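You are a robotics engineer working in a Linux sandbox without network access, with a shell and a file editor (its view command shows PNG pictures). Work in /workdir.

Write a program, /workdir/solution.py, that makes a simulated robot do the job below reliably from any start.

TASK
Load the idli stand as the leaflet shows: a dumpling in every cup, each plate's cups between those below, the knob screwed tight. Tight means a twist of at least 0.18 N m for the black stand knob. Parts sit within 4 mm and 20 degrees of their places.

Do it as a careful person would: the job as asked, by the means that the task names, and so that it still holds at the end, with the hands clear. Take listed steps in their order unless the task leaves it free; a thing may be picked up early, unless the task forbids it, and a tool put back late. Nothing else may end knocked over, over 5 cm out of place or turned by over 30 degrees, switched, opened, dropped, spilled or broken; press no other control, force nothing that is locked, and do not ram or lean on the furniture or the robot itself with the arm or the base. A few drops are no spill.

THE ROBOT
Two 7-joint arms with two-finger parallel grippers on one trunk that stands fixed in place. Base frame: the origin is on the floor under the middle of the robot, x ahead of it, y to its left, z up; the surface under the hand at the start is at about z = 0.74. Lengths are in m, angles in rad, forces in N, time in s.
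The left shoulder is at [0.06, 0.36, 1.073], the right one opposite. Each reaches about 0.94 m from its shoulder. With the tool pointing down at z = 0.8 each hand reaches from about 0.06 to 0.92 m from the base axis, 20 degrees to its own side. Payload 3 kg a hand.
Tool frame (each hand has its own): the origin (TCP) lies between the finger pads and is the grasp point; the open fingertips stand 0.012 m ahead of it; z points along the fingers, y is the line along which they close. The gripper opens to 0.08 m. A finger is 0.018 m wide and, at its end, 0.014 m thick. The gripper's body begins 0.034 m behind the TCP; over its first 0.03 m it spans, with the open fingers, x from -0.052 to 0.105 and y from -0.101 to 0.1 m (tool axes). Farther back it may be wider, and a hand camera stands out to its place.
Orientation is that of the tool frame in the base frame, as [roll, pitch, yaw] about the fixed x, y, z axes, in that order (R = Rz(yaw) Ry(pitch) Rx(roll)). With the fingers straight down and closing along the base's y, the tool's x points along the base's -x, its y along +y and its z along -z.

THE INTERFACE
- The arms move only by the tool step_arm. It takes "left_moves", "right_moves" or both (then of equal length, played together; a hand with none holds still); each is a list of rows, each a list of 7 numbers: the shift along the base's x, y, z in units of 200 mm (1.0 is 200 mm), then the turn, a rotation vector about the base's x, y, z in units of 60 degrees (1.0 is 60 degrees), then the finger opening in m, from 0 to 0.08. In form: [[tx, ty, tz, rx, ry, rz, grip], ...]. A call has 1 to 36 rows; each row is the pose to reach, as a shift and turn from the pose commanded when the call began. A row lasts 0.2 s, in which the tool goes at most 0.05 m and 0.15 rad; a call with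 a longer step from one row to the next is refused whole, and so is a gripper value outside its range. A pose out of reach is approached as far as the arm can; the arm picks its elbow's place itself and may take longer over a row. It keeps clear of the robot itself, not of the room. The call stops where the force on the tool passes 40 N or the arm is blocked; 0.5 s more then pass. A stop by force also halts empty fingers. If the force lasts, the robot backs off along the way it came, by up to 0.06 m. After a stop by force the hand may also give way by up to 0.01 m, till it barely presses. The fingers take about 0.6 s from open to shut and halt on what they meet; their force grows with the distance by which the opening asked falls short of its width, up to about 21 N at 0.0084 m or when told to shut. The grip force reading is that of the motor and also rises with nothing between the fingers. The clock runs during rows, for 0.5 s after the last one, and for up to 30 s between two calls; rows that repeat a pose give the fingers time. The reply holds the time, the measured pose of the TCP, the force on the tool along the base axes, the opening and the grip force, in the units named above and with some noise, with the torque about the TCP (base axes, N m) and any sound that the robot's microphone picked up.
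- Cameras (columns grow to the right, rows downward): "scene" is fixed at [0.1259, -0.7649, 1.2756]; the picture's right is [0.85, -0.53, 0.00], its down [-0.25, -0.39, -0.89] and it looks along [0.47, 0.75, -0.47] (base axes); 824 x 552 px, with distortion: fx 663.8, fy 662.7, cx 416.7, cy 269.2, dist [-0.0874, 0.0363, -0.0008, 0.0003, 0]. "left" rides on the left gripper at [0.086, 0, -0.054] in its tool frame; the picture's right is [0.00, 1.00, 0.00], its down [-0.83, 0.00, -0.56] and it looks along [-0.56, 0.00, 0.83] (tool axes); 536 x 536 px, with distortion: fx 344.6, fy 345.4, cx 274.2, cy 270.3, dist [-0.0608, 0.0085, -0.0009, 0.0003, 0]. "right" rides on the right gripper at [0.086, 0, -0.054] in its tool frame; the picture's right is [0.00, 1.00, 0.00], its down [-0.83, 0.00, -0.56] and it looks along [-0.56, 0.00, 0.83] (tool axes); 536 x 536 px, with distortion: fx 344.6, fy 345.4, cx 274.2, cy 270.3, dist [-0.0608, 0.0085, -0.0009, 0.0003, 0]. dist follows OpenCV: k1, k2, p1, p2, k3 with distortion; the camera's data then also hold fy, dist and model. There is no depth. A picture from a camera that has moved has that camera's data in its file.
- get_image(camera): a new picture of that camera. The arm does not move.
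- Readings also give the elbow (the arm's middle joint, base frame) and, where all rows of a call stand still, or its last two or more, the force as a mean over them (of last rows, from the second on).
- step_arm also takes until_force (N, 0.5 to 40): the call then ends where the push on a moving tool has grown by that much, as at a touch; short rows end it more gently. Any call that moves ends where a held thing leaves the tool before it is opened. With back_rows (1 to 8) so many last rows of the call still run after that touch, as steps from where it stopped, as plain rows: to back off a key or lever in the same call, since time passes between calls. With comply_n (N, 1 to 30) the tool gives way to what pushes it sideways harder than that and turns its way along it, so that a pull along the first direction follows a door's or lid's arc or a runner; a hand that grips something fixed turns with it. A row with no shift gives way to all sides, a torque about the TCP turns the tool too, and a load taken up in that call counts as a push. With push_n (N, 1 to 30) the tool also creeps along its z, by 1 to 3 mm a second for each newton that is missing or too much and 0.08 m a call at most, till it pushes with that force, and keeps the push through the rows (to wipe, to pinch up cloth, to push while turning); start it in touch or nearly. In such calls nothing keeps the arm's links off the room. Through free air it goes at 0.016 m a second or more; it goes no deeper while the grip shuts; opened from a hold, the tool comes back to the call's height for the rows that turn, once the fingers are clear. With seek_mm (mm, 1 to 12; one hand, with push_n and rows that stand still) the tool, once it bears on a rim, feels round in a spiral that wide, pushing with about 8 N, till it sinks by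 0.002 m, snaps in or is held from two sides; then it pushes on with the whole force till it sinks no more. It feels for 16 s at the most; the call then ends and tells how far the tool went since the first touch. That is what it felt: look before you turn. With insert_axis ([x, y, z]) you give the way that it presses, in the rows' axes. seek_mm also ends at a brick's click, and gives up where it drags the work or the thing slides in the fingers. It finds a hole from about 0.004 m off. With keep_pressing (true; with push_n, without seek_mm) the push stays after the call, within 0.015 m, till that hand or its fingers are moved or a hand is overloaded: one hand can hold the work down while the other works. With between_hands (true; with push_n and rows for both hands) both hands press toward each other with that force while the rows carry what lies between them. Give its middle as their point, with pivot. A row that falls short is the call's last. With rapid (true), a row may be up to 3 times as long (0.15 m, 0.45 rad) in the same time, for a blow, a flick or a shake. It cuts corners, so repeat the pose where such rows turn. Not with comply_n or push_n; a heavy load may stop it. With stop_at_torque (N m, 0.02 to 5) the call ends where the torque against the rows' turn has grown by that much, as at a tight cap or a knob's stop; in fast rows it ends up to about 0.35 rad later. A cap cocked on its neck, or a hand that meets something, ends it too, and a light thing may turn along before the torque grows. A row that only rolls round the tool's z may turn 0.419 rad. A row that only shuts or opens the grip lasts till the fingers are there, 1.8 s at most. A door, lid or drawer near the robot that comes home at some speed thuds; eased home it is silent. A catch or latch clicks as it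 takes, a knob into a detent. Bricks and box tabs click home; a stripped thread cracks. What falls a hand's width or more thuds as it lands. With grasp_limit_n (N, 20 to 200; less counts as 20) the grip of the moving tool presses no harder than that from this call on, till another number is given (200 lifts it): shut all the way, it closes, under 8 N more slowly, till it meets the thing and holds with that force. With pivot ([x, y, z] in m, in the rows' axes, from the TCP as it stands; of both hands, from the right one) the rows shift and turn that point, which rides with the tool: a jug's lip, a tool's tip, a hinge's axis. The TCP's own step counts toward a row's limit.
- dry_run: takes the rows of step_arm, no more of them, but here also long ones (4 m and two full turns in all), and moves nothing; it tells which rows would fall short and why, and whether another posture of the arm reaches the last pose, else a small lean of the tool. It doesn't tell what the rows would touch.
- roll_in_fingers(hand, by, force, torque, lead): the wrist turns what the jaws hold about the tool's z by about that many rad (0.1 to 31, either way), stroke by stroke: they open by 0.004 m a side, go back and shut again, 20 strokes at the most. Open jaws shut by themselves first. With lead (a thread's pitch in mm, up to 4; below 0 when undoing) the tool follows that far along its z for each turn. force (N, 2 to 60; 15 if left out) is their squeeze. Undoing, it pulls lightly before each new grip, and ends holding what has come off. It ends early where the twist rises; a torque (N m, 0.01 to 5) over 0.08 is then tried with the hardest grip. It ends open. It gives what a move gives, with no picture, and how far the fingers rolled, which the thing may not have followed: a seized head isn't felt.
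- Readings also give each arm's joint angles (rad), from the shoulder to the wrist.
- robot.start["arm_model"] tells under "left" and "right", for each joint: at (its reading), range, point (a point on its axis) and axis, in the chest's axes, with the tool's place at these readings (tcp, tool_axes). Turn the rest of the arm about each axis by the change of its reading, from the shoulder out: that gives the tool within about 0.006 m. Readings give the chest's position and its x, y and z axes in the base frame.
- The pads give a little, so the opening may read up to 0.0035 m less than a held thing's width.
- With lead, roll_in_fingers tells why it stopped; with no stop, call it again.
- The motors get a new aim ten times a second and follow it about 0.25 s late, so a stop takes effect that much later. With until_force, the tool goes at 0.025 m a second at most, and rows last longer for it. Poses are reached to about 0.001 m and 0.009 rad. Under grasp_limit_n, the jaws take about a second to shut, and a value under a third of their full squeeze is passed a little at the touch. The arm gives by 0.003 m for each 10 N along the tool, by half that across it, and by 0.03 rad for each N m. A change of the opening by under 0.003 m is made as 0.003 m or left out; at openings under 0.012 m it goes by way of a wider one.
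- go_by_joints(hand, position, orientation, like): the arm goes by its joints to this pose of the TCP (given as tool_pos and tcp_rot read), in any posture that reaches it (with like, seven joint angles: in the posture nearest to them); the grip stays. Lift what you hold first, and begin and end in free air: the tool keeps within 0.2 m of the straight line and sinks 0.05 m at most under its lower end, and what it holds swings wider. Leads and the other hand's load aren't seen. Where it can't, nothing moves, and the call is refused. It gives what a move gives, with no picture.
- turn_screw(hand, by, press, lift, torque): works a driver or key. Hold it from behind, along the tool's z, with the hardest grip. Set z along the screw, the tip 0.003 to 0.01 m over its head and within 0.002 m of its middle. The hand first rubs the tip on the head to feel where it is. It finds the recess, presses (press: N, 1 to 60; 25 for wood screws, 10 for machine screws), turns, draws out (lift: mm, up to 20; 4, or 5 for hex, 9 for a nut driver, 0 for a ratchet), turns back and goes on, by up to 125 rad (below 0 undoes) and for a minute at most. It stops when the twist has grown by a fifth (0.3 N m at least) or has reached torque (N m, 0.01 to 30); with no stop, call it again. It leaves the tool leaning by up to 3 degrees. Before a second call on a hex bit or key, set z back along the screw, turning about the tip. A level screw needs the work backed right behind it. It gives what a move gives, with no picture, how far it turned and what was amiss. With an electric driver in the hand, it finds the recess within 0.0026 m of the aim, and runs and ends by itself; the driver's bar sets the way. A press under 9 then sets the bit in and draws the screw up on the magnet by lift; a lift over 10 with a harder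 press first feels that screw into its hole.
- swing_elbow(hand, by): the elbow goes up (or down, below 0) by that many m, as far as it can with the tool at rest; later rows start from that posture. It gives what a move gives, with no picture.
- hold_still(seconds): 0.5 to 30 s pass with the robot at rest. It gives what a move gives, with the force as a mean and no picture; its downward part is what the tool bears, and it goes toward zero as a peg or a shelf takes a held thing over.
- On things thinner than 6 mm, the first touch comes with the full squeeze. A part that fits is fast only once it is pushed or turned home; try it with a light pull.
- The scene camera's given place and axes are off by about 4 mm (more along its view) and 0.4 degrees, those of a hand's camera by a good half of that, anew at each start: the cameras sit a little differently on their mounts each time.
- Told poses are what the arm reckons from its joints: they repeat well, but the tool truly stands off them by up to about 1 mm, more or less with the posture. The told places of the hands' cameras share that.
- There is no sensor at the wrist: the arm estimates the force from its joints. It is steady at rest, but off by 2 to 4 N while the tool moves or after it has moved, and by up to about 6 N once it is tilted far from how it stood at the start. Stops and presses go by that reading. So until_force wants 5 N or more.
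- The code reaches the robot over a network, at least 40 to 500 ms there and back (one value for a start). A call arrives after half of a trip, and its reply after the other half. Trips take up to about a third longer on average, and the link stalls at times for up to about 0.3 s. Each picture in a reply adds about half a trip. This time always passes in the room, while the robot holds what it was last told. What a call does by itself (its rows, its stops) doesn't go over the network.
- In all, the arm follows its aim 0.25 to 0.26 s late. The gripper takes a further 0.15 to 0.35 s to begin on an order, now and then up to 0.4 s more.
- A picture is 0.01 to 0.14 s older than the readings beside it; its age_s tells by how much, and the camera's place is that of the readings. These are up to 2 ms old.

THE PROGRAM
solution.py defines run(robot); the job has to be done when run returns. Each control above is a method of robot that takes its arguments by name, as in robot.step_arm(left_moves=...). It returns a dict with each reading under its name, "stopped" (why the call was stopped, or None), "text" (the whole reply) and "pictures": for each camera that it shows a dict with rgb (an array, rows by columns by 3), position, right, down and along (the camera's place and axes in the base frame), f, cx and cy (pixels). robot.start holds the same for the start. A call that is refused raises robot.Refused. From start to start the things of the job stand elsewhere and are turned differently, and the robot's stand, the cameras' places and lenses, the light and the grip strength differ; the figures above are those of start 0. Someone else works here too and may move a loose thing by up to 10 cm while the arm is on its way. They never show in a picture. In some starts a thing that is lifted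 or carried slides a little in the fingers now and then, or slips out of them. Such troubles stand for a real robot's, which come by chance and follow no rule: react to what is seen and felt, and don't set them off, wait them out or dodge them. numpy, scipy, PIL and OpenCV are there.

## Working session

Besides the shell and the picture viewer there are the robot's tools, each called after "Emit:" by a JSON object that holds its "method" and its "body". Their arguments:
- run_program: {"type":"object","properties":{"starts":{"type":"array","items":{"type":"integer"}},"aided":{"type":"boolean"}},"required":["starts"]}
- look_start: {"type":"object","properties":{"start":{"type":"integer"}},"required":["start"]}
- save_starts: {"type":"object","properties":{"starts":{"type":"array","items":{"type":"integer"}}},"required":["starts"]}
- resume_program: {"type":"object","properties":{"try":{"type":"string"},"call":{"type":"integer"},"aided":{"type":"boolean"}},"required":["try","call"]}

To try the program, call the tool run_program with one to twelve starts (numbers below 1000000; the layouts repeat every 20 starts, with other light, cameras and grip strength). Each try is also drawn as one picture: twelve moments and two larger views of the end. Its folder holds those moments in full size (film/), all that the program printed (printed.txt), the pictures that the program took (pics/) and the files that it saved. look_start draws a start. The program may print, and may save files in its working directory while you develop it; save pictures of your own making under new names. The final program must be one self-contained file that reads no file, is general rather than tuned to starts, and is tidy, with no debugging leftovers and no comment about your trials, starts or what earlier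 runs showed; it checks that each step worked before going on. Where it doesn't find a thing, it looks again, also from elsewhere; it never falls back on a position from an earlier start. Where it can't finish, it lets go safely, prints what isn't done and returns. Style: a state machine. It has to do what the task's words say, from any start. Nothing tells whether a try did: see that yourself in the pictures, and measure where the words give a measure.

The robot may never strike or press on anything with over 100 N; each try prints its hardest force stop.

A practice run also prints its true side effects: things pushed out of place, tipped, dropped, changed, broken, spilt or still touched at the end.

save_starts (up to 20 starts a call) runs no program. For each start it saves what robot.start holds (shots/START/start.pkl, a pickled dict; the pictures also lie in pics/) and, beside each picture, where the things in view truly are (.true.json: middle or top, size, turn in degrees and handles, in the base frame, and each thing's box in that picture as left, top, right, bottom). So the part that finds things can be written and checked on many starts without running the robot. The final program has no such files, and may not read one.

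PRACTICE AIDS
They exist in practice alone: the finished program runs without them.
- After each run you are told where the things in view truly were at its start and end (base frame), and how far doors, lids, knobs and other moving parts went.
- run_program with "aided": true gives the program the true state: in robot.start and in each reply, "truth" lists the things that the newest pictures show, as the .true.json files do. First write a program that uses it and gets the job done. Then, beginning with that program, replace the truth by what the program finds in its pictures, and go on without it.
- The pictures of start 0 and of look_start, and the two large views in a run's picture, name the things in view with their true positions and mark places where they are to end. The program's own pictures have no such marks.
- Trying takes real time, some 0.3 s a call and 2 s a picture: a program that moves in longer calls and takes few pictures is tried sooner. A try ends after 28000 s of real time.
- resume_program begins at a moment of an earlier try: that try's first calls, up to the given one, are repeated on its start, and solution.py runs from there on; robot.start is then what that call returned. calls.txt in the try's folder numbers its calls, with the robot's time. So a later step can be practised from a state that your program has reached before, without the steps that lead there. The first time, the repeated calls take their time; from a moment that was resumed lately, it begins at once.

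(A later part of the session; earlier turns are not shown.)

```bash
cd /workdir; cat src/c_arm.py src/d_scene.py
```

```text
from b_things import *

# A hand pose is (x, y, z, yaw, lean): the fingers point down, lean raises the
# camera's side, and the wrist then stands off toward yaw.
CAMERA, CAMERA_SIGHT = np.array([0.086, 0.0, -0.054]), np.array([-0.562, 0.0, 0.827])
CAMERA_DOWN = deg(34)
TRAVEL = ROD_TOP + 0.055
TWIST_STEP = 0.06
GIVE = 0.0003
ELBOW_UP = [-0.35, -0.6, 0.0, 2.6, 0.0, 1.1, -0.35]


def attitude(yaw, lean):
    return Rotation.from_euler("yz", [lean, yaw]).as_matrix() @ np.diag([-1.0, 1.0, -1.0])


def hand_pose(point, yaw, lean, local=np.zeros(3)):
    """The pose that brings a point of the tool frame to a point of the room."""
    return np.r_[np.asarray(point)[:3] - attitude(yaw, lean) @ local, yaw, lean]


def at_height(pose, z):
    return np.r_[pose[:2], z, pose[3:]]


def hand_boxes(opening):
    """The hand as boxes (low corner, high corner) in the tool frame."""
    inner = opening / 2
    boxes = [((-0.023, -0.102, -0.046), (0.023, 0.102, -0.034)), ((-0.032, -0.102, -0.107), (0.032, 0.102, -0.046)),
             ((-0.055, -0.03, -0.085), (-0.03, 0.03, -0.042)), ((0.03, -0.006, -0.1), (0.075, 0.006, -0.062)),
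             ((0.07, -0.02, -0.087), (0.112, 0.02, -0.046))]
    boxes += [((-x, -y, -0.25), (x, y, -0.107)) for x, y in ((0.046, 0.018), (0.018, 0.046), (0.036, 0.036))]
    for half, thick, back, front in ((0.009, 0.015, -0.012, 0.012), (0.011, 0.028, -0.034, -0.012)):
        boxes += [((-half, inner, back), (half, inner + thick, front)),
                  ((-half, -inner - thick, back), (half, -inner, front))]
    return np.array(boxes)


class Trouble(Exception):
    """A step did not go as planned."""


class Arm:
    def __init__(self, robot, side):
        self.robot, self.side = robot, side
        self.sign = 1 if side == "left" else -1
        self.shoulder = np.add(robot.start["chest position"], robot.start["arm_model"][side]["point"][0])
        self.mount = np.zeros(6)
        self.table = 0.74
        self.opening, self.gripping = 0.08, False
        self.read(robot.start)
        self.aim = self.pos, self.axes

    def read(self, reply):
        self.reply = reply
        self.pos = np.array(reply[self.side + "_tool_pos"], float)
        self.axes = Rotation.from_euler("xyz", reply[self.side + "_tcp_rot"]).as_matrix()
        self.gap = reply[self.side + "_finger_gap"]
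        self.squeeze = reply[self.side + "_gripper_force"]
        self.lift = reply[self.side + "_contact_force"][2]
        self.joints = np.array(reply[self.side + "_joint angles"])

    @property
    def pose(self):
        """The pose last commanded, with the yaw inside the wrist's range."""
        pos, axes = self.aim
        middle = -self.sign * deg(65)
        yaw = middle + wrap(np.arctan2(-axes[0, 1], axes[1, 1]) - middle)
        return np.r_[pos, yaw, np.arctan2(axes[2, 0], -axes[2, 2])]

    def point(self, local):
        return self.pos + self.axes @ local

    def play(self, poses, openings=None, **guard):
        pos, axes = self.aim
        rows = [[*(pose[:3] - pos) / 0.2, *Rotation.from_matrix(attitude(*pose[3:]) @ axes.T).as_rotvec() / deg(60),
                 opening] for pose, opening in zip(poses, openings or [self.opening] * len(poses))]
        self.read(self.robot.step_arm(**{self.side + "_moves": np.array(rows).tolist()}, **guard))
        self.aim = poses[-1][:3], attitude(*poses[-1][3:])
        stopped = self.reply["stopped"]
        if not stopped and np.linalg.norm(self.pos - self.aim[0]) > 0.01:
            stopped = "the pose was not reached"
        if stopped:
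            self.aim = self.pos, self.axes
        return stopped

    def try_move(self, *poses, step=0.045, **guard):
        """Goes through the poses in straight legs; tells why it stopped, if it did."""
        path, here = [], self.pose
        for pose in poses:
            leg = pose - here
            count = int(max(np.linalg.norm(leg[:3]) / step, np.linalg.norm(leg[3:]) / 0.125)) + 1
            path += [here] * bool(path) + list(np.linspace(here, pose, count + 1)[1:])
            here = pose
        for first in range(0, len(path), 24):
            stopped = self.play(path[first:first + 24], **guard)
            if stopped:
                return stopped
        return None

    def move(self, *poses, **options):
        stopped = self.try_move(*poses, **options)
        if stopped:
            raise Trouble(f"the {self.side} arm stopped: {stopped}")

    def feel_down(self, pose):
        """Lowers the hand gently; tells whether it got there without meeting anything."""
        for _ in range(2):
            stopped = self.try_move(pose, step=0.006, until_force=7)
            if not stopped or self.pos[2] < pose[2] + 0.002:
                return True
            if self.lift > 3:
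                break
        return False

    def rise(self):
        """Straight up to the height that clears the rod, the first of it slowly."""
        height = self.table + TRAVEL
        if self.pose[2] < height - 0.001:
            self.move(at_height(self.pose, min(self.pose[2] + 0.02, height)), at_height(self.pose, height), step=0.033)

    def travel(self, pose):
        """Up to the height that clears the rod, across, and down to the pose."""
        height = self.table + TRAVEL
        self.rise()
        self.move(*[at_height(pose, height)] * bool(pose[2] < height - 0.001), pose)

    def set_fingers(self, opening, rows=1):
        self.opening = opening
        self.play([self.pose] * rows)

    def close_firmly(self):
        self.gripping = True
        self.set_fingers(0.0)
        self.set_fingers(0.0, 2)

    def wedge_onto(self, pose, opening):
        """Takes a soft thing by sliding the fingers down over it; tells whether they got there.

        Jaws that are held off the asked opening squeeze hard. So they are set in
        free air, and the order is then eased by too little for them to follow.
        """
        self.set_fingers(opening)
        self.set_fingers(opening)
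        self.opening, self.gripping = self.gap + 0.0014, True
        if not self.feel_down(at_height(pose, pose[2] + 0.021)):
            return False
        idle, self.felt = self.lift, []
        for height in (0.018, 0.015, 0.012, 0.0095, 0.007, 0.004, 0.0):
            self.move(at_height(pose, pose[2] + height))
            self.felt.append(self.lift - idle)
            if self.lift - idle > 10:
                return False
        return True

    def loosen(self):
        if self.gripping:
            self.set_fingers(self.gap + 0.01)
            self.set_fingers(self.opening, 2)
            self.gripping = False

    def run_down(self, height):
        """Spins a nut down its thread until it bears, taking hold no lower than height. The fingers end open."""
        left = 50.0
        for _ in range(6):
            if self.pos[2] < height and not self.gripping:
                self.move(at_height(self.pose, height))
            self.read(self.robot.roll_in_fingers(hand=self.side, by=min(left, 30), force=15, torque=0.08, lead=1.0))
            self.aim, self.opening, self.gripping = (self.pos, self.axes), self.gap, False
            left -= abs(self.reply["fingers rolled"])
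            if self.reply["stopped"] or left < 1:
                break

    def twist(self, **guard):
        """Turns the hand a step clockwise; gives the moment that it then feels against the turn."""
        poses = self.pose - np.outer([0.5, 1, 1, 1], (0, 0, 0, TWIST_STEP, 0))
        stopped = self.play(poses, **guard)
        if stopped:
            raise Trouble(f"the {self.side} arm stopped: {stopped}")
        return self.reply[self.side + "_moment"][2]

    def steer(self, local, point):
        """The pose that takes a point of the tool to the given point, going by where it is now."""
        return self.pose + np.r_[point - self.point(local), 0, 0]

    def look(self):
        picture = self.robot.get_image(camera=self.side)["pictures"][self.side]
        return View(picture, self.pos, self.axes, self.gap, self.mount)

    def posture(self, pose):
        """With the elbow up: the wrist's place, the arm's stretch, and the wrist's twist, bend and roll."""
        axes = attitude(*pose[3:])
        tool, flange = axes[:, 2], pose[:3] - 0.207 * axes[:, 2]
        bearing = np.arctan2(*(flange - self.shoulder)[1::-1])
        outward = straight = unit(heading(bearing) - (heading(bearing) @ tool) * tool)
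        for _ in range(4):
            wrist = flange - 0.088 * outward
            stretch, way = np.linalg.norm(wrist - self.shoulder), unit(wrist - self.shoulder)
            dip = np.arccos(np.clip((stretch ** 2 + 0.393 ** 2 - 0.327 ** 2) / (0.786 * stretch), -1, 1)) + deg(12)
            forearm = np.cos(dip) * way - np.sin(dip) * unit(UP - way[2] * way)
            if abs(pose[4]) > deg(1):
                outward = unit(forearm - (forearm @ tool) * tool)
        roll = np.arctan2(-outward @ axes[:, 1], -outward @ axes[:, 0])
        roll = pose[3] - bearing + wrap(roll - pose[3] + bearing)
        twist = np.arccos(np.clip(outward @ straight, -1, 1))
        return wrist, stretch, twist, np.arccos(forearm @ tool), self.sign * roll

    def strain(self, *poses):
        """How awkward the poses are for the arm; infinite if one is out of its range."""
        worst = 0.0
        for pose in poses:
            _, stretch, twist, bend, roll = self.posture(pose)
            if not (0.22 < stretch < 0.705 and twist < 1.4 and -3.4 < roll < 1.85):
                return np.inf
            worst = max(worst, max(stretch - 0.64, 0) / 0.04 + max(0.4 - bend, 0) / 0.3 + max(twist - 0.8, 0) / 0.3
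                        + max(abs(roll + 0.78) - 2.0, 0) / 0.4 + 0.1 * abs(roll))
        return worst

    def yaws(self):
        return self.sign * deg(np.arange(-230, 101, 5))

    def peer(self, point, distance, lean, yaws=None):
        """The easiest pose from which the camera looks at a point."""
        poses = [hand_pose(point, yaw, lean, CAMERA + distance * CAMERA_SIGHT)
                 for yaw in (self.yaws() if yaws is None else yaws)]
        now = self.pose[3]
        return min(poses, key=lambda pose: self.strain(pose) + 0.2 * abs(pose[3] - now))

    def has_drifted(self):
        """Whether the elbow has wandered so far that the shoulder may come to the end of its range."""
        return abs(self.joints[2]) > 0.9

    def park(self):
        """Takes the hand off to its own side and sets the elbow upright."""
        self.rise()
        self.move(np.array([*(self.shoulder[:2] + (0.33, self.sign * 0.12)), self.table + 0.36, 0.0, 0.0]))
        if abs(self.joints[2]) > 0.4:
            self.read(self.robot.go_by_joints(hand=self.side, position=self.pos.tolist(),
                                              orientation=self.reply[self.side + "_tcp_rot"], like=ELBOW_UP))
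            self.aim = self.pos, self.axes
from c_arm import *

PLATE_COUNT = 4
KINDS = (PLATES, SPACERS, DUMPLINGS, KNOBS, TOPPLED)


def balls_at(kind, pose):
    return kind.balls + np.r_[pose[:3], 0]


class Scene:
    """What is known of the table: the loose parts, the stand and what is on it.

    A cap is what sits on a plate's hub: a spacer or, on the last plate, the knob.
    """

    def __init__(self):
        self.loose = {kind: [] for kind in KINDS}
        self.tray_spots = np.zeros((0, 3))
        self.back = None
        self.stand = None
        self.plates = self.caps = 0
        self.top_yaw = self.due_yaw = 0.0
        self.filled = [False] * 3

    def seat(self, tier):
        """The height of a plate's foot on the stand."""
        return self.stand[2] + FIRST_SEAT + tier * TIER

    def top_plate(self):
        return upright(*self.stand[:2], self.seat(self.plates - 1), self.top_yaw)

    def next_yaw(self):
        """The yaw at which a further plate has its cups between those below."""
        return self.top_yaw + CUP_TURN / 2 if self.plates else 0.0

    def stagger_error(self):
        return wrap(self.top_yaw - self.due_yaw, CUP_TURN)

    def cup(self, index):
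        """Where a dumpling stands in a cup of the top plate."""
        return upright(*self.top_plate()[:3] + CUP_CIRCLE * heading(self.top_yaw + index * CUP_TURN) + CUP_FLOOR * UP)

    def cap(self):
        """Where the cap of the top plate stands."""
        return self.top_plate() + upright(0, 0, HUB_TOP)

    def top_load(self):
        """Whether each cup of the top plate holds a dumpling, and its hub a cap."""
        return [*self.filled, self.caps == self.plates]

    def read_top(self, view):
        """The same as a picture shows it."""
        balls = [settle([view], DUMPLING, self.cup(index), 0.004) for index in range(3)]
        if self.plates < PLATE_COUNT:
            capped = view.match(COLLAR, lattice(self.cap(), x=(0.001, 0.0005), y=(0.001, 0.0005))).max() > 0.4
        else:
            capped = is_knob(view, best_of([view], KNOB, lattice(self.cap(), x=(0.002, 0.001), y=(0.002, 0.001), z=(0.006, 0.001))))
        return [*(is_dumpling(view, ball) for ball in balls), capped]

    def glimpses_top(self, view):
        """Whether a picture shows a part of the top plate, if only a sliver, in its place."""
        poses = lattice(self.top_plate(), x=(0.0028, 0.0007), y=(0.0028, 0.0007), yaw=(deg(2), deg(1)))
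        return self.plates > 0 and view.match(PLATE, poses, share=0.15).max() > 0.68

    def behind_stand(self, view, pose):
        """Whether the stand or its load is in the line of sight to a place."""
        if self.stand is None:
            return False
        line = np.linspace(pose[:3] + 0.02 * UP, view.eye, 100)
        radius, top = (PLATE_RADIUS, self.seat(self.plates) - 0.004) if self.plates else (STAND_RADIUS, pose[2] + 0.025)
        return bool(np.any((apart(line, self.stand) < radius) & (line[:, 2] < top)))

    def in_plain_sight(self, view, kind, pose):
        steep = apart(view.eye, pose) < 0.75 * (view.eye[2] - pose[2])
        return steep and not self.behind_stand(view, pose) and view.shows(kind.outline.placed(pose, view.eye)[0][0]).all()

    def in_bounds(self, pose):
        return 0.2 < pose[0] < (self.back or 0.85) and abs(pose[1]) < 0.75

    def lacks_spacer(self):
        return self.back is not None and len(self.loose[SPACERS]) + self.caps < PLATE_COUNT - 1

    def note(self, view, table):
        """Brings the loose parts up to date with a picture."""
        for kind in KINDS if self.lacks_spacer() else KINDS[:-1]:
            found = [pose for pose in kind.find(view, table + TRAY)
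                     if self.in_bounds(pose) and not self.behind_stand(view, pose)]
            if kind is PLATES:
                found = [pose for pose in found if self.stand is None or apart(pose, self.stand) > 0.05]
            else:
                found = [pose if self.on_tray(pose) else settle([view], kind.outline, pose - upright(0, 0, TRAY), 0.005)
                         for pose in found if self.on_tray(pose) or not is_glint(view, pose)]
            unseen = [pose for pose in self.loose[kind] if not self.in_plain_sight(view, kind, pose)]
            self.loose[kind] = distinct(found + unseen, 0.9 * max(kind.width, 0.12 * (kind is PLATES)))
        for kind in KINDS[1:]:
            self.drop_near(kind, self.loose[PLATES], PLATE_RADIUS - 0.01)
        for kind in KINDS[1:-1]:
            self.drop_near(TOPPLED, self.loose[kind], kind.width / 2 + 0.007)
        if not self.lacks_spacer():
            self.loose[TOPPLED] = []

    def drop_near(self, kind, points, radius):
        self.loose[kind] = [pose for pose in self.loose[kind] if all(apart(pose, point) > radius for point in points)]

    def on_tray(self, pose):
        """Whether there is tray on all sides of a place."""
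        offsets = self.tray_spots[apart(self.tray_spots, pose) < 0.05, :2] - pose[:2]
        return len({tuple(side) for side in offsets[abs(offsets).min(1) > 0.003] > 0}) == 4

    def note_trays(self, view, table):
        spots = lattice(upright(*view.eye[:2].round(2), table + TRAY_RIM), x=(0.25, 0.005), y=(0.25, 0.005))[:, :3]
        colours = view.colours(spots)
        self.tray_spots = np.vstack([self.tray_spots, spots[view.shows(spots)][is_red(colours) | is_green(colours)]])

    def set_back(self):
        """The hands keep in front of a slope that rises from just behind the farthest part."""
        plates = max(pose[0] for pose in self.loose[PLATES]) + 0.1
        for kind in KINDS[1:]:
            self.loose[kind] = [pose for pose in self.loose[kind] if pose[0] < plates]
        self.back = max([plates] + [pose[0] + 0.05 for pose in self.loose[DUMPLINGS]])

    def nearest(self, kind, point, within):
        pose = min(self.loose[kind], key=lambda pose: apart(pose, point), default=None)
        return pose if pose is not None and apart(pose, point) < within else None

    def forget(self, kind, point):
        self.drop_near(kind, [point], kind.width / 2)

    def free_spots(self, near):
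        """Places on a tray round a point that are well off its rim, the stand and all parts."""
        balls = self.obstacles()
        spots = lattice(upright(*near[:2], self.stand[2] + TRAY), x=(0.2, 0.025), y=(0.2, 0.025))
        return [spot for spot in spots if np.min(apart(balls, spot) - balls[:, 3]) > 0.035 and apart(spot, self.stand) > 0.14
                and all(self.on_tray(spot[:3] + 0.025 * way) for way in heading(deg([0, 90, 180, 270])))]

    def obstacles(self, skip=None):
        """Everything as balls (x, y, z, radius), but for the loose part at skip."""
        balls = [balls_at(kind, pose) for kind in KINDS for pose in self.loose[kind]
                 if skip is None or apart(pose, skip) > 0.008]
        x, y, table = self.stand[:3]
        balls += [disc(STAND_RADIUS, 0.004, 0.006) + (x, y, table, 0),
                  [(x, y, table + z, 0.003) for z in np.arange(ROD_TOP, 0, -0.004)]]
        for tier in range(self.plates):
            balls.append(balls_at(PLATES, upright(x, y, self.seat(tier))))
        balls += [balls_at(DUMPLINGS, self.cup(index)) for index in range(3) if self.filled[index]]
        if skip is not None and skip[2] < table + TRAY / 2:
            rim = self.tray_spots[apart(self.tray_spots, skip) < 0.06]
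            balls.append(np.insert(rim - 0.002 * UP, 3, 0.002, axis=1))
        return np.vstack(balls)

    def clearance(self, arm, pose, opening, balls):
        """The least room between the hand at a pose and the balls or the slope at the back."""
        axes, boxes, wrist = attitude(*pose[3:]), hand_boxes(opening), arm.posture(pose)[0]
        balls = balls[apart(balls, pose) < 0.3]
        local = ((balls[:, :3] - pose[:3]) @ axes)[:, None]
        outside = np.maximum(np.maximum(boxes[:, 0] - local, local - boxes[:, 1]), 0)
        to_hand = np.linalg.norm(outside, axis=2).min(1)
        to_wrist = np.linalg.norm(balls[:, :3] - wrist, axis=1) - 0.075
        slope = unit(np.array([1.0, 0.0, -0.45]))
        reach = np.maximum(boxes[:, 0] * (slope @ axes), boxes[:, 1] * (slope @ axes)).sum(1).max()
        to_back = slope @ ((self.back, 0, arm.table) - pose[:3]) - reach
        return min(np.min(np.minimum(to_hand, to_wrist) - balls[:, 3], initial=1.0), to_back)
```

```bash
cd /workdir; cat src/b_things.py src/dev.py; cat tmp/ed.py tmp/t40.py tmp/mkresume.py tmp/sum.py tmp/x3.py
```

```text
from a_vision import *

# Sizes of the things; heights count from a thing's foot.
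TRAY, TRAY_RIM = 0.004, 0.012
PLATE_RADIUS, PLATE_FACE, HUB_FOOT, HUB_TOP = 0.0795, 0.012, 0.004, 0.024
CUP_CIRCLE, CUP_TURN, CUP_FLOOR = 0.044, deg(120), 0.001
SPACER_RADIUS, SPACER_TOP = 0.009, 0.022
DUMPLING_RADIUS, DUMPLING_MIDDLE = 0.0187, 0.017
KNOB_RADIUS = 0.0165
STAND_RADIUS, FIRST_SEAT, TIER, ROD_TOP = 0.060, 0.018, 0.040, 0.172

STEAM_HOLES = [arc(0.0015, PLATE_FACE, 6, 0.0577 * heading(a) + r * heading(b))
               for a in deg([60, 180, 300])
               for r, b in [(0.0, 0.0)] + [(0.0076, b) for b in deg(range(30, 390, 60))]]
CUP_RIMS = [arc(0.029, PLATE_FACE, 40, CUP_CIRCLE * heading(a)) for a in deg([0, 120, 240])]
HOLES = Outline(*STEAM_HOLES)
RIM = Outline(arc(PLATE_RADIUS - 0.001, PLATE_FACE, 40))
PLATE = Outline(*STEAM_HOLES, *CUP_RIMS)
SPACER = Outline(arc(SPACER_RADIUS, SPACER_TOP, 24), arc(0.0035, SPACER_TOP, 16))
COLLAR = Outline(arc(SPACER_RADIUS, SPACER_TOP, 14, span=(-75, 75)), flanks(SPACER_RADIUS, 0.004, 0.02, 5),
                 facing="upright")
LYING_SPACER = Outline(laid_down(flanks(SPACER_RADIUS, -0.008, 0.008, 8),
                                 *(arc(SPACER_RADIUS, end, 8, span=(-55, 55)) for end in (-0.0105, 0.0105))),
                       facing="lying", lift=SPACER_RADIUS, yaws=deg(range(0, 180, 12)))
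DUMPLING = Outline(arc(DUMPLING_RADIUS, 0, 32), facing="round", lift=DUMPLING_MIDDLE)
SKIN = Outline(arc(0.004, 0, 8), arc(0.008, 0, 16), arc(0.012, 0, 24), facing="round", lift=DUMPLING_MIDDLE)
KNOB = Outline(arc(KNOB_RADIUS, 0.0265, 18, span=(90, 270)), arc(KNOB_RADIUS, 0.013, 18, span=(-90, 90)),
               facing="upright")
FOOT = Outline(arc(STAND_RADIUS, 0.002, 40))
BASE = Outline(arc(STAND_RADIUS, 0.002, 60), arc(0.009, 0.022, 16), flanks(0.003, 0.03, 0.16, 12), facing="upright")
SHAFT_EDGES = flanks(0.003, ROD_TOP - 0.05, ROD_TOP - 0.002, 14)
TIP_EDGES = (arc(0.0021, ROD_TOP, 12), arc(0.003, ROD_TOP - 0.001, 8, span=(90, 270)),
             arc(0.003, ROD_TOP - 0.014, 8, span=(-70, 70)))
SHAFT = Outline(SHAFT_EDGES, facing="upright")
TIP = Outline(*TIP_EDGES, facing="upright")
ROD = Outline(SHAFT_EDGES, *TIP_EDGES, facing="upright")


def distinct(poses, gap):
    kept = []
    for pose in poses:
        if all(apart(pose, other) > gap for other in kept):
            kept.append(pose)
    return kept


def settle(views, outline, guess, far):
    """The best fit within so far of the guess."""
    span, free = (far, min(far / 4, 0.001)), [0, 1, 3] if outline.facing == "lying" else [0, 1]
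    return refine(views, outline, best_of(views, outline, lattice(guess, x=span, y=span)), free)


def ring_colours(view, pose, radius, z):
    return view.colours(pose[:3] + arc(radius, z, 16)[:, :3])


def is_red(colours):
    return colours[..., 0] > 1.45 * colours[..., 1:].max(-1)


def is_green(colours):
    return colours[..., 1] > 1.25 * colours[..., ::2].max(-1)


def fit_plate(view, guess):
    """The plate whose rim is about at the guess."""
    pose = best_of([view], RIM, lattice(guess, x=(0.003, 0.001), y=(0.003, 0.001), z=(0.008, 0.002)))
    turns = [lattice(start, x=(0.001, 0.001), y=(0.001, 0.001), yaw=(deg(60), deg(1.5))) for start in (guess, pose)]
    pose = best_of([view], PLATE, np.vstack(turns))
    sight = (view.eye - pose[:3]) / (view.eye[2] - pose[2])
    depths = pose + np.arange(-0.009, 0.01, 0.0015)[:, None] * upright(*sight)
    near = [lattice(start, x=(0.002, 0.001), y=(0.002, 0.001), yaw=(deg(1.5), deg(1.5))) for start in depths]
    return refine([view], PLATE, best_of([view], PLATE, np.vstack(near)), [0, 1, 2, 3])


def is_plate(view, pose):
    return view.match(HOLES, pose)[0] > 0.3 and view.match(PLATE, pose)[0] > 0.45


def find_plates(view, level):
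    fits = [fit_plate(view, guess) for guess in view.search(RIM, level, 0.5, 4)]
    return distinct([pose for pose in fits if is_plate(view, pose)], 0.05)


def dumpling_likeness(view, pose):
    """High for a pale ball with a clear outline and a smooth skin."""
    pixels, normals = view.trace(SKIN, pose)
    _, contrast, seen = view.edge_across(pixels, normals)
    seen = seen > 0.99
    if seen.mean() < 0.75:
        return 0.0
    colour = np.median(view.sample(view.rgb, pixels)[seen], 0)
    if colour.min() < 0.5 * colour.max() or colour.mean() < 0.55 * view.brightness:
        return 0.0
    scale = view.pixels_per_mm(pose)
    return view.match(DUMPLING, pose, slack=scale)[0] - 4 * scale * np.sqrt(np.percentile(contrast[seen], 80))


def is_dumpling(view, pose):
    return dumpling_likeness(view, pose) > 0.55


def is_glint(view, pose):
    """A lamp's reflection on the floor looks like a ball, but is far brighter than all round it."""
    middle, around = ring_colours(view, pose, 0.005, DUMPLING_MIDDLE), ring_colours(view, pose, 0.05, DUMPLING_MIDDLE)
    return min(len(middle), len(around)) > 0 and np.median(around.max(1)) < 0.63 * np.median(middle.max(1))


def is_spacer(view, pose):
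    bore, top = (ring_colours(view, pose, radius, SPACER_TOP) for radius in (0.001, 0.0063))
    if min(len(bore), len(top)) < 14 or view.match(SPACER, pose)[0] < 0.62:
        return False
    return view.pixels_per_mm(pose) > 2 or np.median(bore[:, 1]) < 0.85 * np.percentile(top[:, 1], 15)


def is_toppled_spacer(view, pose):
    return view.match(LYING_SPACER, pose)[0] > 0.7


def is_knob(view, pose):
    head, around = ring_colours(view, pose, 0.011, 0.024), ring_colours(view, pose, 0.028, 0.01)
    if min(len(head), len(around)) < 10 or view.match(KNOB, pose, slack=0.6 * view.pixels_per_mm(pose))[0] < 0.66:
        return False
    grey = np.mean(is_red(head + 10) | is_green(head + 10)) < 0.2
    return grey and np.percentile(head.max(1), 20) < 0.65 * np.median(around.max(1)) and not is_dumpling(view, pose)


class Kind:
    """How one kind of part looks, what room it takes up and how it is gripped."""

    def __init__(self, name, outline, is_there, balls, grip_height, leans, opening, width):
        self.name, self.outline, self.is_there, self.balls = name, outline, is_there, np.array(balls)
        self.grip_height, self.leans, self.opening, self.width = grip_height, deg(leans), opening, width

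    def find(self, view, level):
        if self is PLATES:
            return find_plates(view, level)
        fits = [settle([view], self.outline, guess, 0.002) for guess in view.search(self.outline, level, 0.42, 24)]
        return distinct([pose for pose in fits if self.is_there(view, pose)], 0.015)


def disc(radius, z, ball):
    """Balls (x, y, z, radius) that fill a level disc."""
    rings = [arc(r, z, int(2 * np.pi * r / ball) + 1)[:, :3] for r in np.arange(radius - ball, 0, -2 * ball)]
    return np.insert(np.vstack(rings), 3, ball, axis=1)


PLATES = Kind("plate", PLATE, is_plate, [*disc(PLATE_RADIUS, 0.006, 0.006), (0, 0, 0.016, 0.011)],
              grip_height=0.029, leans=(38, 10), opening=0.04, width=0.019)
SPACERS = Kind("spacer", SPACER, is_spacer, [(0, 0, 0.007, 0.010), (0, 0, 0.014, 0.011)],
               grip_height=0.024, leans=(38, 10), opening=0.032, width=0.018)
TOPPLED = Kind("toppled spacer", LYING_SPACER, is_toppled_spacer, [(0, 0, 0.007, 0.012)],
               grip_height=0.017, leans=(38,), opening=0.03, width=0.018)
DUMPLINGS = Kind("dumpling", DUMPLING, is_dumpling, [(0, 0, DUMPLING_MIDDLE, 0.019)],
                 grip_height=0.021, leans=(12, 0, 24), opening=0.04, width=0.038)
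KNOBS = Kind("knob", KNOB, is_knob, [(0, 0, 0.017, 0.018)],
             grip_height=0.027, leans=(0,), opening=0.048, width=0.034)


def calibrate(views, poses):
    """The camera's offset on its mount, from several views of one plate at rest.

    Gives the offset, the plate's pose and the worst view's misfit in pixels.
    """
    snapped = [view.snap(HOLES, refine([view], HOLES, pose, [0, 1, 2, 3]), 2.0) for view, pose in zip(views, poses)]
    first = upright(*np.mean(poses, 0)[:3], poses[0][3])
    turns = [np.round((pose[3] - first[3]) / CUP_TURN) * CUP_TURN for pose in poses]

    def misfits(change):
        for view, edges, turn in zip(views, snapped, turns):
            view.remount(change[:6] * 1e-3)
            yield view.misfit(HOLES, first + upright(*change[6:9] * 1e-3, change[9] * 1e-3 + turn), edges)

    def cost(change):
        return np.concatenate([*misfits(change), change[:6] / (2.5, 2.5, 5, 5, 5, 5)])

    change = least_squares(cost, np.zeros(10), loss="soft_l1", f_scale=0.5).x
    worst = max(np.sqrt(np.mean(errors ** 2)) for errors in misfits(change))
    return change[:6] * 1e-3, first + upright(*change[6:] * 1e-3), worst


import pickle, time, traceback, base64, zlib
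LOG=[]; VIEWS=[]; CALLS=[0]; STATE=['']; SNAPS={}
def fmt(x):
    if isinstance(x,np.ndarray): return '['+' '.join(f'{v:.3g}' if abs(v)>=0.01 else '0' for v in x.ravel())+']'
    if isinstance(x,(float,np.floating)): return f'{x:.4g}'
    return str(x)
def _log(self,*a): LOG.append(f'{CALLS[0]:4d} '+' '.join(fmt(x) for x in a))
Job.log=_log
def dev_top(self,view):
    s=self.scene; p=fit_plate(view,s.top_plate()); B=[settle([view],DUMPLING,s.cup(i),0.004) for i in range(3)]
    hub=lattice(s.top_plate()+upright(0,0,HUB_TOP),x=(0.001,0.0005),y=(0.001,0.0005))
    return 'dz',(p[2]-s.top_plate()[2])*1e3,'yaw',np.degrees(s.top_yaw),'at',s.stand[:2]*1e3,view.match(PLATE,p),np.array([dumpling_likeness(view,b) for b in B]),'off',np.array([apart(b,s.cup(i))*1e3*s.filled[i] for i,b in enumerate(B)]),'collar',view.match(COLLAR,hub).max(),'knob',view.match(KNOB,lattice(s.cap(),x=(0.002,0.001),y=(0.002,0.001),z=(0.006,0.001)),slack=1).max(),''.join('01'[int(x)] for x in s.top_load())
Job.dev_top=dev_top
class Spy:
    def __init__(s,robot): s.r=robot; s.start=robot.start; s.Refused=robot.Refused
    def __getattr__(s,n):
        def call(**k):
            r=getattr(s.r,n)(**k); CALLS[0]+=1
            t=r.get('text','')
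            if r.get('stopped') or 'heard' in t or 'out of reach' in t or n=='go_by_joints': LOG.append(f"{CALLS[0]:4d}   ! {STATE[0]} {n} {r.get('stopped')} {[l for l in t.splitlines() if 'heard' in l or 'out of reach' in l]} {[(r[h+'_contact_force'],r[h+'_finger_gap'],r[h+'_gripper_force'],r[h+'_tool_pos'][2]) for h in ('left','right') if h+'_moves' in k]}".replace("the commanded pose now lies on the row's line, as far along as the tool got",'').replace('the force on the tool ',''))
            return r
        return call
_look=Arm.look
def look(self):
    v=_look(self)
    VIEWS.append(dict(call=CALLS[0],state=STATE[0],side=self.side,pic={k:x for k,x in v.picture.items() if k!='rgb'},pos=self.pos,rot=self.axes,gap=self.gap,mount=self.mount,table=self.table,scene=snap(JOB[0])))
    return v
Arm.look=look
JOB=[None]
def snap(j):
    s=dict(j.scene.__dict__); s['loose']={k.name:list(v) for k,v in s['loose'].items()}; s['tray_spots']=np.unique(s['tray_spots'].round(3),axis=0).astype(np.float32); s['filled']=list(s['filled'])
    l=None if j.load is None else {**j.load.__dict__,'kind':j.load.kind.name,'arm':j.load.arm.side}
    return pickle.loads(pickle.dumps(dict(scene=s,load=l,arm=j.arm.side,placed=j.placed and j.placed.name,arms=[dict(mount=a.mount,table=a.table,opening=a.opening,gripping=a.gripping,shoulder=a.shoulder,aim=a.aim) for a in j.arms])))
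def traced(name):
    f=getattr(Job,name)
    def g(self):
        if name in('approach',): LOG.append(f'{CALLS[0]:4d} q {self.arm.side} {fmt(self.arm.joints)}')
        STATE[0]=name; SNAPS[CALLS[0],name]=snap(self)
        try: return f(self)
        except Trouble as t: LOG.append(f'{CALLS[0]:4d} TROUBLE {name}: {t}'); raise
    g.__name__=name; setattr(Job,name,g)
def restore(robot,blob,calls):
    d=pickle.loads(zlib.decompress(base64.b64decode(blob))); K={k.name:k for k in KINDS}
    robot.start.setdefault('chest position',[0,0,1.073]); robot.start.setdefault('arm_model',{s:{'point':[[0.06,y,0]]} for s,y in(('left',.36),('right',-.36))})
    j=Job(robot); A={a.side:a for a in j.arms}
    for a,x in zip(j.arms,d['arms']): a.__dict__.update(x)
    j.scene.__dict__.update({{'spacers':'caps'}.get(k,k):v for k,v in d['scene'].items()}); j.scene.loose={k:d['scene']['loose'].get(k.name,[]) for k in KINDS}
    j.arm=A[d['arm']]; j.placed=K.get(d['placed']); j.uncalibrated=[]
    if d['load']:
        l=d['load']; j.load=Load(K[l['kind']],A[l['arm']],l['source'],l['grasp'],l['end_yaw']); j.load.__dict__.update({k:v for k,v in l.items() if k not in('kind','arm')})
    CALLS[0]=calls
    return j
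RESUME=None
def run(robot):
    import inspect
    src={n for n,f in vars(Job).items() if inspect.isfunction(f) and f.__code__.co_argcount==1 and n not in('log','run','wanted','overviews','delivery','stand_views','let_go','holds','grip_knob','__init__') and not n.startswith('is_')}
    for n in src: traced(n)
    spy=Spy(robot); t0=time.process_time()
    try:
        if RESUME:
            JOB[0]=j=restore(spy,RESUME[0],RESUME[1]); j.start=getattr(j,RESUME[2])
            if RESUME[2]=='exp': j.run=j.exp
        else: JOB[0]=j=Job(spy)
        j.run()
    except Exception: LOG.append(traceback.format_exc()); print(traceback.format_exc()[-600:])
    open('log.txt','w').write('\n'.join(LOG)+f'\ncpu {time.process_time()-t0:.0f}\n'); pickle.dump(dict(views=VIEWS,snaps=SNAPS),open('dev.pkl','wb'))
def sub(f,a,b):
    s=open(f).read(); assert s.count(a)==1,(f,s.count(a),a); open(f,'w').write(s.replace(a,b))
def between(f,a,b,new):
    s=open(f).read(); i=s.index(a); j=s.index(b,i); open(f,'w').write(s[:i]+new+s[j:])
A,B,C,D,E,DEV=['/workdir/src/'+n+'.py' for n in('a_vision','b_things','c_arm','d_scene','e_job','dev')]
from data import *
from e_job import *
import types
def job_from(run,key):
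    D=pickle.load(open(f'/workdir/runs/{run}/dev.pkl','rb')); d=D['snaps'][key]
    st=pickle.load(open('/workdir/shots/0/start.pkl','rb'))
    robot=types.SimpleNamespace(start=st,Refused=RuntimeError)
    j=Job(robot); K={k.name:k for k in KINDS}; A={a.side:a for a in j.arms}
    for a,x in zip(j.arms,d['arms']): a.__dict__.update(x); a.pos,a.axes=a.aim
    j.scene.__dict__.update(d['scene']); j.scene.loose={k:d['scene']['loose'].get(k.name,[]) for k in KINDS}
    j.arm=A[d['arm']]; j.placed=K.get(d['placed']); j.uncalibrated=[]
    if d['load']:
        l=d['load']; j.load=Load(K[l['kind']],A[l['arm']],l['source'],l['grasp'],l['end_yaw']); j.load.__dict__.update({k:v for k,v in l.items() if k not in('kind','arm')})
    Job.log=lambda s,*a:print(*a)
    return j
def show(arm,p): 
    w,s,t,b,r=arm.posture(p); print(arm.side,np.round(p[:3],3),np.degrees(p[3:]).round(1),'stretch %.3f twist %.2f bend %.2f roll %.2f'%(s,t,b,r),'strain',round(arm.strain(p),2))
if __name__=='__main__':
    j=job_from('028_start6',(598,'fill_cup')); show(j.arm,j.arm.pose); c,i,p=j.cup_plan(j.arm); show(j.arm,at_height(p,j.arm.table+TRAVEL))
    j2=job_from('028_start6',(599,'recover')); show(j2.arm,j2.arm.pose)
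    print()
    j=job_from('028_start6',(708,'sight')); show(j.arm,j.arm.pose); show(j.arm,j.rod_route(j.load.end_yaw,j.load.grasp[4])[0])
    D=pickle.load(open(f'/workdir/runs/028_start6/dev.pkl','rb')); print([k for k in D['snaps'] if k[0]>705])
    j2=job_from('028_start6',(709,'finish')); show(j2.arm,j2.arm.pose)
    print()
    j=job_from('028_start4',(634,'inspect')); show(j.arm,j.arm.pose); scene,arm=j.scene,j.arm
    yaws = [yaw for yaw in arm.yaws() if abs(wrap(yaw - scene.top_yaw, CUP_TURN)) > deg(48)]
    point = np.r_[scene.stand[:2], scene.seat(max(scene.plates - 1, 0)) + PLATE_FACE]
    show(arm,arm.peer(point, 0.29, deg(8), yaws))
    j2=job_from('028_start4',(635,'recover')); show(j2.arm,j2.arm.pose)
"""mkresume.py RUN CALL STATE [start_state]: writes tmp/resume.py"""
import sys,glob,pickle,zlib,base64
run=glob.glob(f'/workdir/runs/{int(sys.argv[1]):03d}_*')[0] if sys.argv[1].isdigit() else '/workdir/runs/'+sys.argv[1]
S=pickle.load(open(run+'/dev.pkl','rb'))['snaps']; key=(int(sys.argv[2]),sys.argv[3])
open('/workdir/tmp/resume.py','w').write(f"\nRESUME=({base64.b64encode(zlib.compress(pickle.dumps(S[key])))!r},{key[0]},{sys.argv[-1]!r})\n")
"""sum.py RUN: a short digest of each start's log."""
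import sys,glob,re,numpy as np
for d in sorted(glob.glob(f'/workdir/runs/{int(sys.argv[1]):03d}_*')):
    L=open(d+'/log.txt').read().splitlines(); print('==',d.split('/')[-1],L[-1])
    num=lambda l:[float(x) for x in re.findall(r'-?\d+\.?\d*(?:e-?\d+)?',l)]
    yaws=[];last=None
    for l in L:
        if ' inspect plate' in l: yaws.append(re.search(r'yaw (\S+)',l).group(1))
    print(' plate yaws',[round((float(y)-60*k+60)%120-60,1) for k,y in enumerate(yaws)])
    print(' pokes',sum(' poke ' in l for l in L))
    g=[num(l)[1:4] for l in L if ' grip dumpling' in l]; print(' dumpling gaps',[round(x[0]*1e3,1) for x in g],'force',min(x[2] for x in g),max(x[2] for x in g))
    w=[max(num(l)[1:]) for l in L if re.match(r' *\d+ wedge \[.',l)]; print(' wedge peaks',w)
    h=[num(l)[1] for l in L if re.match(r' *\d+ held ',l)]; print(' held',min(h),max(h),'squeeze',[num(l)[3] for l in L if ' grip plate' in l][:1])
    t=[num(l) for l in L if re.match(r' *\d+ twist ',l)]
    if t: print(' twist n',len(t),'mean8',[round(x[2],2) for x in t[7::4]],t[-1][2],'z',t[0][3],t[-1][3])
    for l in L:
        if 'TROUBLE' in l or 'Traceback' in l or ('!' in l and 'changed by as much' not in l and 'rose to the torque' not in l and 'go_by_joints None' not in l) or 'heard' in l: print('  ',l[:200])
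def exp(self):
    scene=self.scene; R=self.robot
    def truth(p):
        T=[t for t in R.get_image(camera=arm.side).get('truth',[]) if 'dump' in t['name'] and apart(t['centre'],p)<0.02]
        return T[0] if T else None
    arm=self.arm
    mine=lambda a:sorted([d for d in scene.loose[DUMPLINGS] if (d[1]>scene.stand[1])==(a.side=='left')],key=lambda d:(-round(abs(d[1]),2),d[0]))
    n=0
    for d in mine(arm):
        cost,load=self.grasp_plan(DUMPLINGS,arm,d); g=load.grasp; arm.opening=0.04; arm.travel(at_height(g,g[2]+HOVER)); t=truth(d)
        if t is None: continue
        n+=1
        if n>3: break
        lean=deg((12,24,36)[n-1])
        for P,dy in((35.2,0),(35.2,7.5),(35.2,15),(35.2,22.5),(36.2,0),(36.2,15)):
            t=truth(d); yaw=g[3]+wrap(deg(t['yaw']+dy)-g[3],deg(30))
            h=hand_pose(np.r_[t['centre'][:2],g[2]],yaw,lean); arm.move(at_height(h,g[2]+0.028))
            arm.set_fingers(P/1e3); arm.set_fingers(P/1e3); pre=arm.gap; arm.opening=arm.gap+0.0014; arm.try_move(at_height(h,h[2]+0.021)); o=[]; idle=arm.lift
            for z in (18,15,12,10,8,6,4,2,0):
                arm.try_move(at_height(h,h[2]+z/1e3)); o.append(arm.lift-idle)
                if o[-1]>9: break
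            g1=arm.gap
            arm.try_move(at_height(h,h[2]+0.025)); t=truth(d); self.log('wedge',np.degrees(lean),P,dy,pre,np.array(o),g1,'up',arm.gap,arm.squeeze,round((arm.pos[2]-t['centre'][2])*1e3,1),t['tilt'])
            arm.try_move(at_height(h,h[2]+max(0.001,arm.pos[2]-t['centre'][2]-0.004 if t['centre'][2]>0.765 else 0.02))); arm.set_fingers(0.045); arm.set_fingers(0.045); arm.move(at_height(h,g[2]+HOVER))
        self.log('left as',truth(d))
    arm=[a for a in self.arms if a is not arm][0]; self.use(arm)
    for d,F in zip(mine(arm),(9,11,13)):
        g=hand_pose(d[:3]+0.05*UP,0,0); arm.opening=0.0; arm.travel(at_height(g,g[2]+0.03)); t=truth(d); arm.move(g); self.log('before',F,t)
        o=[]; idle=arm.lift
        for z in np.arange(0.047,0.02,-0.001):
            arm.try_move(at_height(g,d[2]+z)); o.append((round(float(arm.pos[2]-d[2]-0.012)*1e3,1),round(arm.lift-idle,1)))
            if np.mean([x[1] for x in o[-2:]])>F: break
        self.log(o); arm.move(at_height(g,g[2]+0.03)); self.log('after',truth(d))
    arm.rise()
Job.exp=exp
```

```bash
cd /workdir; python tmp/sum.py 42 | cut -c1-220; ls runs | tail -40 | tr '\n' ' '; grep -n "inspect" runs/042_start23/log.txt | cut -c1-90
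```

```text
== 042_start17 cpu 279
 plate yaws [0.2, -0.7, 6.1, 7.3]
 pokes 8
 dumpling gaps [35.5, 35.5, 35.5, 35.9, 35.1, 35.5, 35.5, 35.5, 35.5, 35.5, 35.5, 35.5] force 0.8 2.0
 wedge peaks [5.5, 6.4, 7.1, 2.9, 5.8, 5.6, 5.0, 6.4, 4.2, 4.9, 4.8, 7.6]
 held 0.5712 0.7656 squeeze [34.0]
 twist n 26 mean8 [0.03, 0.02, 0.04, 0.1, 0.2] 0.2616 z 929.8 927.5
    142   ! approach step_arm None ['left hand out of reach, approached as far as the arm can: row 23 (row 23: the arm is stretched; short by 0.003 m and 0.122 rad)'] [([0.3, -0.1, -0.7], 0.032, 0.0, 0.9
    143   ! approach step_arm None ['left hand out of reach, approached as far as the arm can: row 1 (row 1: the arm is stretched; short by 0.003 m and 0.07 rad)'] [([-0.9, -0.4, -1.5], 0.032, 0.1, 0.964
    143 TROUBLE approach: the left arm stopped: the pose was not reached
== 042_start18 cpu 200
 plate yaws [-0.0, -1.0, -1.4, -1.7]
 pokes 8
 dumpling gaps [35.4, 35.4, 35.4, 35.0, 35.7, 35.4, 36.0, 36.0, 35.4, 35.4, 35.4, 35.4] force 0.1 1.9
 wedge peaks [4.8, 4.2, 5.1, 5.1, 8.2, 3.9, 5.5, 7.7, 2.6, 6.4, 4.1, 9.6]
 held 0.2325 0.7371 squeeze [29.8]
 twist n 22 mean8 [0.03, 0.07, 0.12, 0.2] 0.2526 z 929.2 928.6
== 042_start19 cpu 686
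 plate yaws [0.3, 0.2, 0.4, 1.3]
 pokes 7
 dumpling gaps [35.7, 35.3, 35.3, 35.3, 35.3, 35.3, 35.7, 35.3, 35.3, 35.3, 35.3] force 0.6 2.8
 wedge peaks [3.4, 7.9, 2.8, 5.1, 9.0, 7.5, 7.1, 5.0, 4.3, 3.9, 3.8]
 held 0.2218 0.7616 squeeze [38.1]
    445 TROUBLE approach: no dumpling is seen where it can be gripped
    465 TROUBLE approach: no dumpling is seen where it can be gripped
    484 TROUBLE approach: no dumpling is seen where it can be gripped
    503 TROUBLE approach: no dumpling is seen where it can be gripped
    522 TROUBLE approach: no dumpling is seen where it can be gripped
    541 TROUBLE approach: no dumpling is seen where it can be gripped
    561 TROUBLE approach: no dumpling is seen where it can be gripped
    581 TROUBLE approach: no dumpling is seen where it can be gripped
    600 TROUBLE approach: no dumpling is seen where it can be gripped
    619 TROUBLE approach: no dumpling is seen where it can be gripped
    638 TROUBLE approach: no dumpling is seen where it can be gripped
    657 TROUBLE approach: no dumpling is seen where it can be gripped
    677 TROUBLE approach: no dumpling is seen where it can be gripped
    697 TROUBLE approach: no dumpling is seen where it can be gripped
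    716 TROUBLE approach: no dumpling is seen where it can be gripped
    735 TROUBLE approach: no dumpling is seen where it can be gripped
    754 TROUBLE approach: no dumpling is seen where it can be gripped
    773 TROUBLE approach: no dumpling is seen where it can be gripped
    793 TROUBLE approach: no dumpling is seen where it can be gripped
    813 TROUBLE approach: no dumpling is seen where it can be gripped
    832 TROUBLE approach: no dumpling is seen where it can be gripped
== 042_start20 cpu 255
 plate yaws [-0.1, -1.1, -1.7, -1.9]
 pokes 8
 dumpling gaps [36.0, 36.3, 35.7, 35.4, 35.4, 35.7, 36.0, 35.1, 35.7, 35.4, 35.4, 35.4] force 0.6 4.4
 wedge peaks [2.9, 5.9, 5.9, 5.1, 4.8, 6.7, 4.6, 4.2, 7.2, 5.9, 8.1, 9.0]
 held 0.4473 0.7736 squeeze [34.6]
 twist n 28 mean8 [0.06, 0.07, 0.08, 0.09, 0.16, 0.27] 0.2701 z 929.8 929.3
    193 TROUBLE grip: the fingers met something on the way down to the dumpling
    228 TROUBLE grip: the fingers met something on the way down to the dumpling
== 042_start21 cpu 189
 plate yaws [-0.2, -0.4, -1.1, -1.9]
 pokes 12
 dumpling gaps [35.6, 35.4, 35.4, 35.4, 35.6, 35.4, 35.4, 35.6, 36.1, 35.4, 35.5, 35.2] force 0.2 4.3
 wedge peaks [9.2, 4.9, 4.3, 7.1, 9.5, 6.1, 7.6, 8.6, 7.8, 4.5, 5.4, 5.4]
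 held 0.3756 0.7365 squeeze [36.2]
 twist n 23 mean8 [0.09, 0.08, 0.14, 0.18] 0.3078 z 929.8 929.6
== 042_start22 cpu 222
 plate yaws [-0.1, -7.8, -7.7, -7.8]
 pokes 8
 dumpling gaps [35.5, 35.5, 35.5, 35.5, 35.4, 36.0, 35.4, 35.5, 35.5, 35.9, 35.7, 35.4] force 0.8 3.3
 wedge peaks [6.8, 6.5, 5.9, 5.5, 7.9, 5.1, 6.3, 6.5, 6.3, 3.0, 6.9, 5.8]
 held 0.4859 0.8088 squeeze [36.0]
 twist n 24 mean8 [0.04, 0.11, 0.17, 0.19, 0.26] 0.2583 z 931.5 930.0
    241 TROUBLE grip: the fingers met something on the way down to the dumpling
== 042_start23 cpu 210
 plate yaws [12.1, 15.8, 22.3, 21.6]
 pokes 8
 dumpling gaps [35.5, 35.5, 35.5, 35.5, 35.5, 35.2, 35.5, 35.5, 35.5, 35.2, 35.2, 35.5] force 0.7 1.9
 wedge peaks [4.1, 3.0, 3.2, 3.9, 5.0, 2.5, 4.1, 4.4, 3.8, 2.5, 3.1, 2.8]
 held 0.4999 0.8493 squeeze [35.0]
 twist n 19 mean8 [0.02, 0.05, 0.18] 0.2692 z 930.8 930.3
== 042_start24 cpu 205
 plate yaws [0.1, -0.7, -0.7, -0.7]
 pokes 8
 dumpling gaps [36.0, 35.1, 35.3, 35.5, 35.3, 35.7, 35.3, 35.7, 35.3, 35.2, 35.5, 35.2] force 0.8 2.9
 wedge peaks [7.2, 4.3, 4.0, 6.9, 5.3, 8.8, 2.3, 6.7, 5.0, 7.2, 4.4, 6.6]
 held 0.4654 0.8416 squeeze [36.1]
 twist n 23 mean8 [0.02, 0.06, 0.14, 0.24] 0.2588 z 930.0 929.2
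== 042_start25 cpu 212
 plate yaws [-0.1, -1.3, -0.7, -0.4]
 pokes 8
 dumpling gaps [35.2, 35.5, 35.2, 35.5, 35.5, 35.5, 35.0, 35.2, 35.2, 35.5, 35.2, 35.5] force 0.6 2.0
 wedge peaks [7.0, 8.8, 4.2, 7.3, 8.8, 5.7, 3.3, 4.3, 3.1, 8.6, 4.3, 3.5]
 held 0.5796 0.8303 squeeze [35.1]
 twist n 27 mean8 [0.01, 0.06, 0.1, 0.14, 0.22] 0.2594 z 930.9 929.2
== 042_start26 cpu 305
 plate yaws [0.2, -0.3, -0.3, -1.4]
 pokes 8
 dumpling gaps [35.4, 35.4, 35.4, 36.0, 35.1, 35.4, 35.4, 35.1, 36.0, 36.0, 35.7, 35.7] force 0.9 4.6
 wedge peaks [6.7, 8.7, 7.5, 7.6, 6.1, 7.4, 6.8, 6.5, 9.5, 9.2, 7.1, 6.9]
 held 0.3354 0.8126 squeeze [44.8]
 twist n 24 mean8 [0.02, 0.08, 0.14, 0.2, 0.27] 0.2678 z 930.1 929.1
     80 TROUBLE grip: the fingers met something on the way down to the dumpling
    140 TROUBLE grip: the fingers met something on the way down to the dumpling
    218   ! grip step_arm stopped in row 4 (left hand): the held thing left the tool; the commanded pose is now the measured one [] [([-2.3, 1.9, -0.5], 0.0, 34.8, 0.8418)]
    218 TROUBLE grip: the left arm stopped: stopped in row 4 (left hand): the held thing left the tool; the commanded pose is now the measured one
027_start3 028_start4 028_start5 028_start6 028_start7 028_start8 028_start9 029_start4 030_start4 030_start6 031_start4 032_start4 033_start4 034_start4 035_start4 036_start10 036_start11 036_start4 036_start6 037_start11 038_start11 039_start4 040_start4 041_start10 041_start12 041_start13 041_start14 041_start15 041_start16 042_start17 042_start18 042_start19 042_start20 042_start21 042_start22 042_start23 042_start24 042_start25 042_start26 043_start26 12:  67 inspect plate dz -0.5193 yaw 12.07 at [535 18.8] [0.802] [0.24 0.28 0.252] off [0 
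19:  91 inspect dumpling dz -1.329 yaw 11.46 at [535 18.2] [0.763] [0.331 0.228 0.795] off
26: 115 inspect dumpling dz -0.8676 yaw 12.21 at [535 19.1] [0.837] [0.856 0.276 0.828] of
33: 139 inspect dumpling dz -0.5837 yaw 12.2 at [533 19.4] [0.862] [0.868 0.648 0.72] off 
42: 162 inspect spacer dz -1.199 yaw 12.4 at [536 19] [0.782] [0.81 0.72 0.874] off [1.22 
51: 182 inspect plate dz -1.095 yaw 75.78 at [537 18] [0.791] [0.392 0.304 0.142] off [0 0
58: 206 inspect dumpling dz -1.759 yaw 76.52 at [537 18.1] [0.688] [0.808 -0.0155 0.0426] 
65: 229 inspect dumpling dz -1.743 yaw 75.88 at [537 17.9] [0.823] [0.786 0.765 0.226] off
72: 252 inspect dumpling dz -1.075 yaw 75.86 at [537 17.8] [0.81] [0.827 0.899 0.815] off 
81: 271 inspect spacer dz -1.133 yaw 75.84 at [537 17.7] [0.824] [0.834 0.895 0.799] off [
92: 310 inspect plate dz -0.595 yaw 22.31 at [535 18.9] [0.77] [0.119 0.154 -0.0678] off [
99: 333 inspect dumpling dz -1.673 yaw 21.68 at [535 19.1] [0.751] [0.849 0.171 0.0292] of
106: 356 inspect dumpling dz -1.784 yaw 22.2 at [535 19.4] [0.803] [0.848 0.754 0.146] off
113: 379 inspect dumpling dz -1.415 yaw 22.2 at [535 18.8] [0.907] [0.836 0.92 0.8] off [1
123: 400 inspect spacer dz -1.008 yaw 21.97 at [534 18.6] [0.868] [0.851 0.888 0.754] off 
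132: 419 inspect plate dz -0.3949 yaw -38.36 at [534 19.9] [0.792] [0.296 0.0553 0.0436] o
139: 442 inspect dumpling dz -2.54 yaw -39.56 at [535 20.2] [0.619] [0.86 0 0.197] off [2.
146: 465 inspect dumpling dz -0.4001 yaw -38.74 at [533 20.8] [0.773] [0.856 0.0178 0.899]
153: 488 inspect dumpling dz -0.927 yaw -38.39 at [533 19.9] [0.9] [0.788 0.899 0.713] off
163: 512 inspect None dz -0.6727 yaw -39.59 at [534 20.1] [0.82] [0.882 0.651 0.757] off [
186: 573 inspect None dz -1.505 yaw -43.08 at [534 21] [0.785] [0.674 0.704 0.895] off [1.
```

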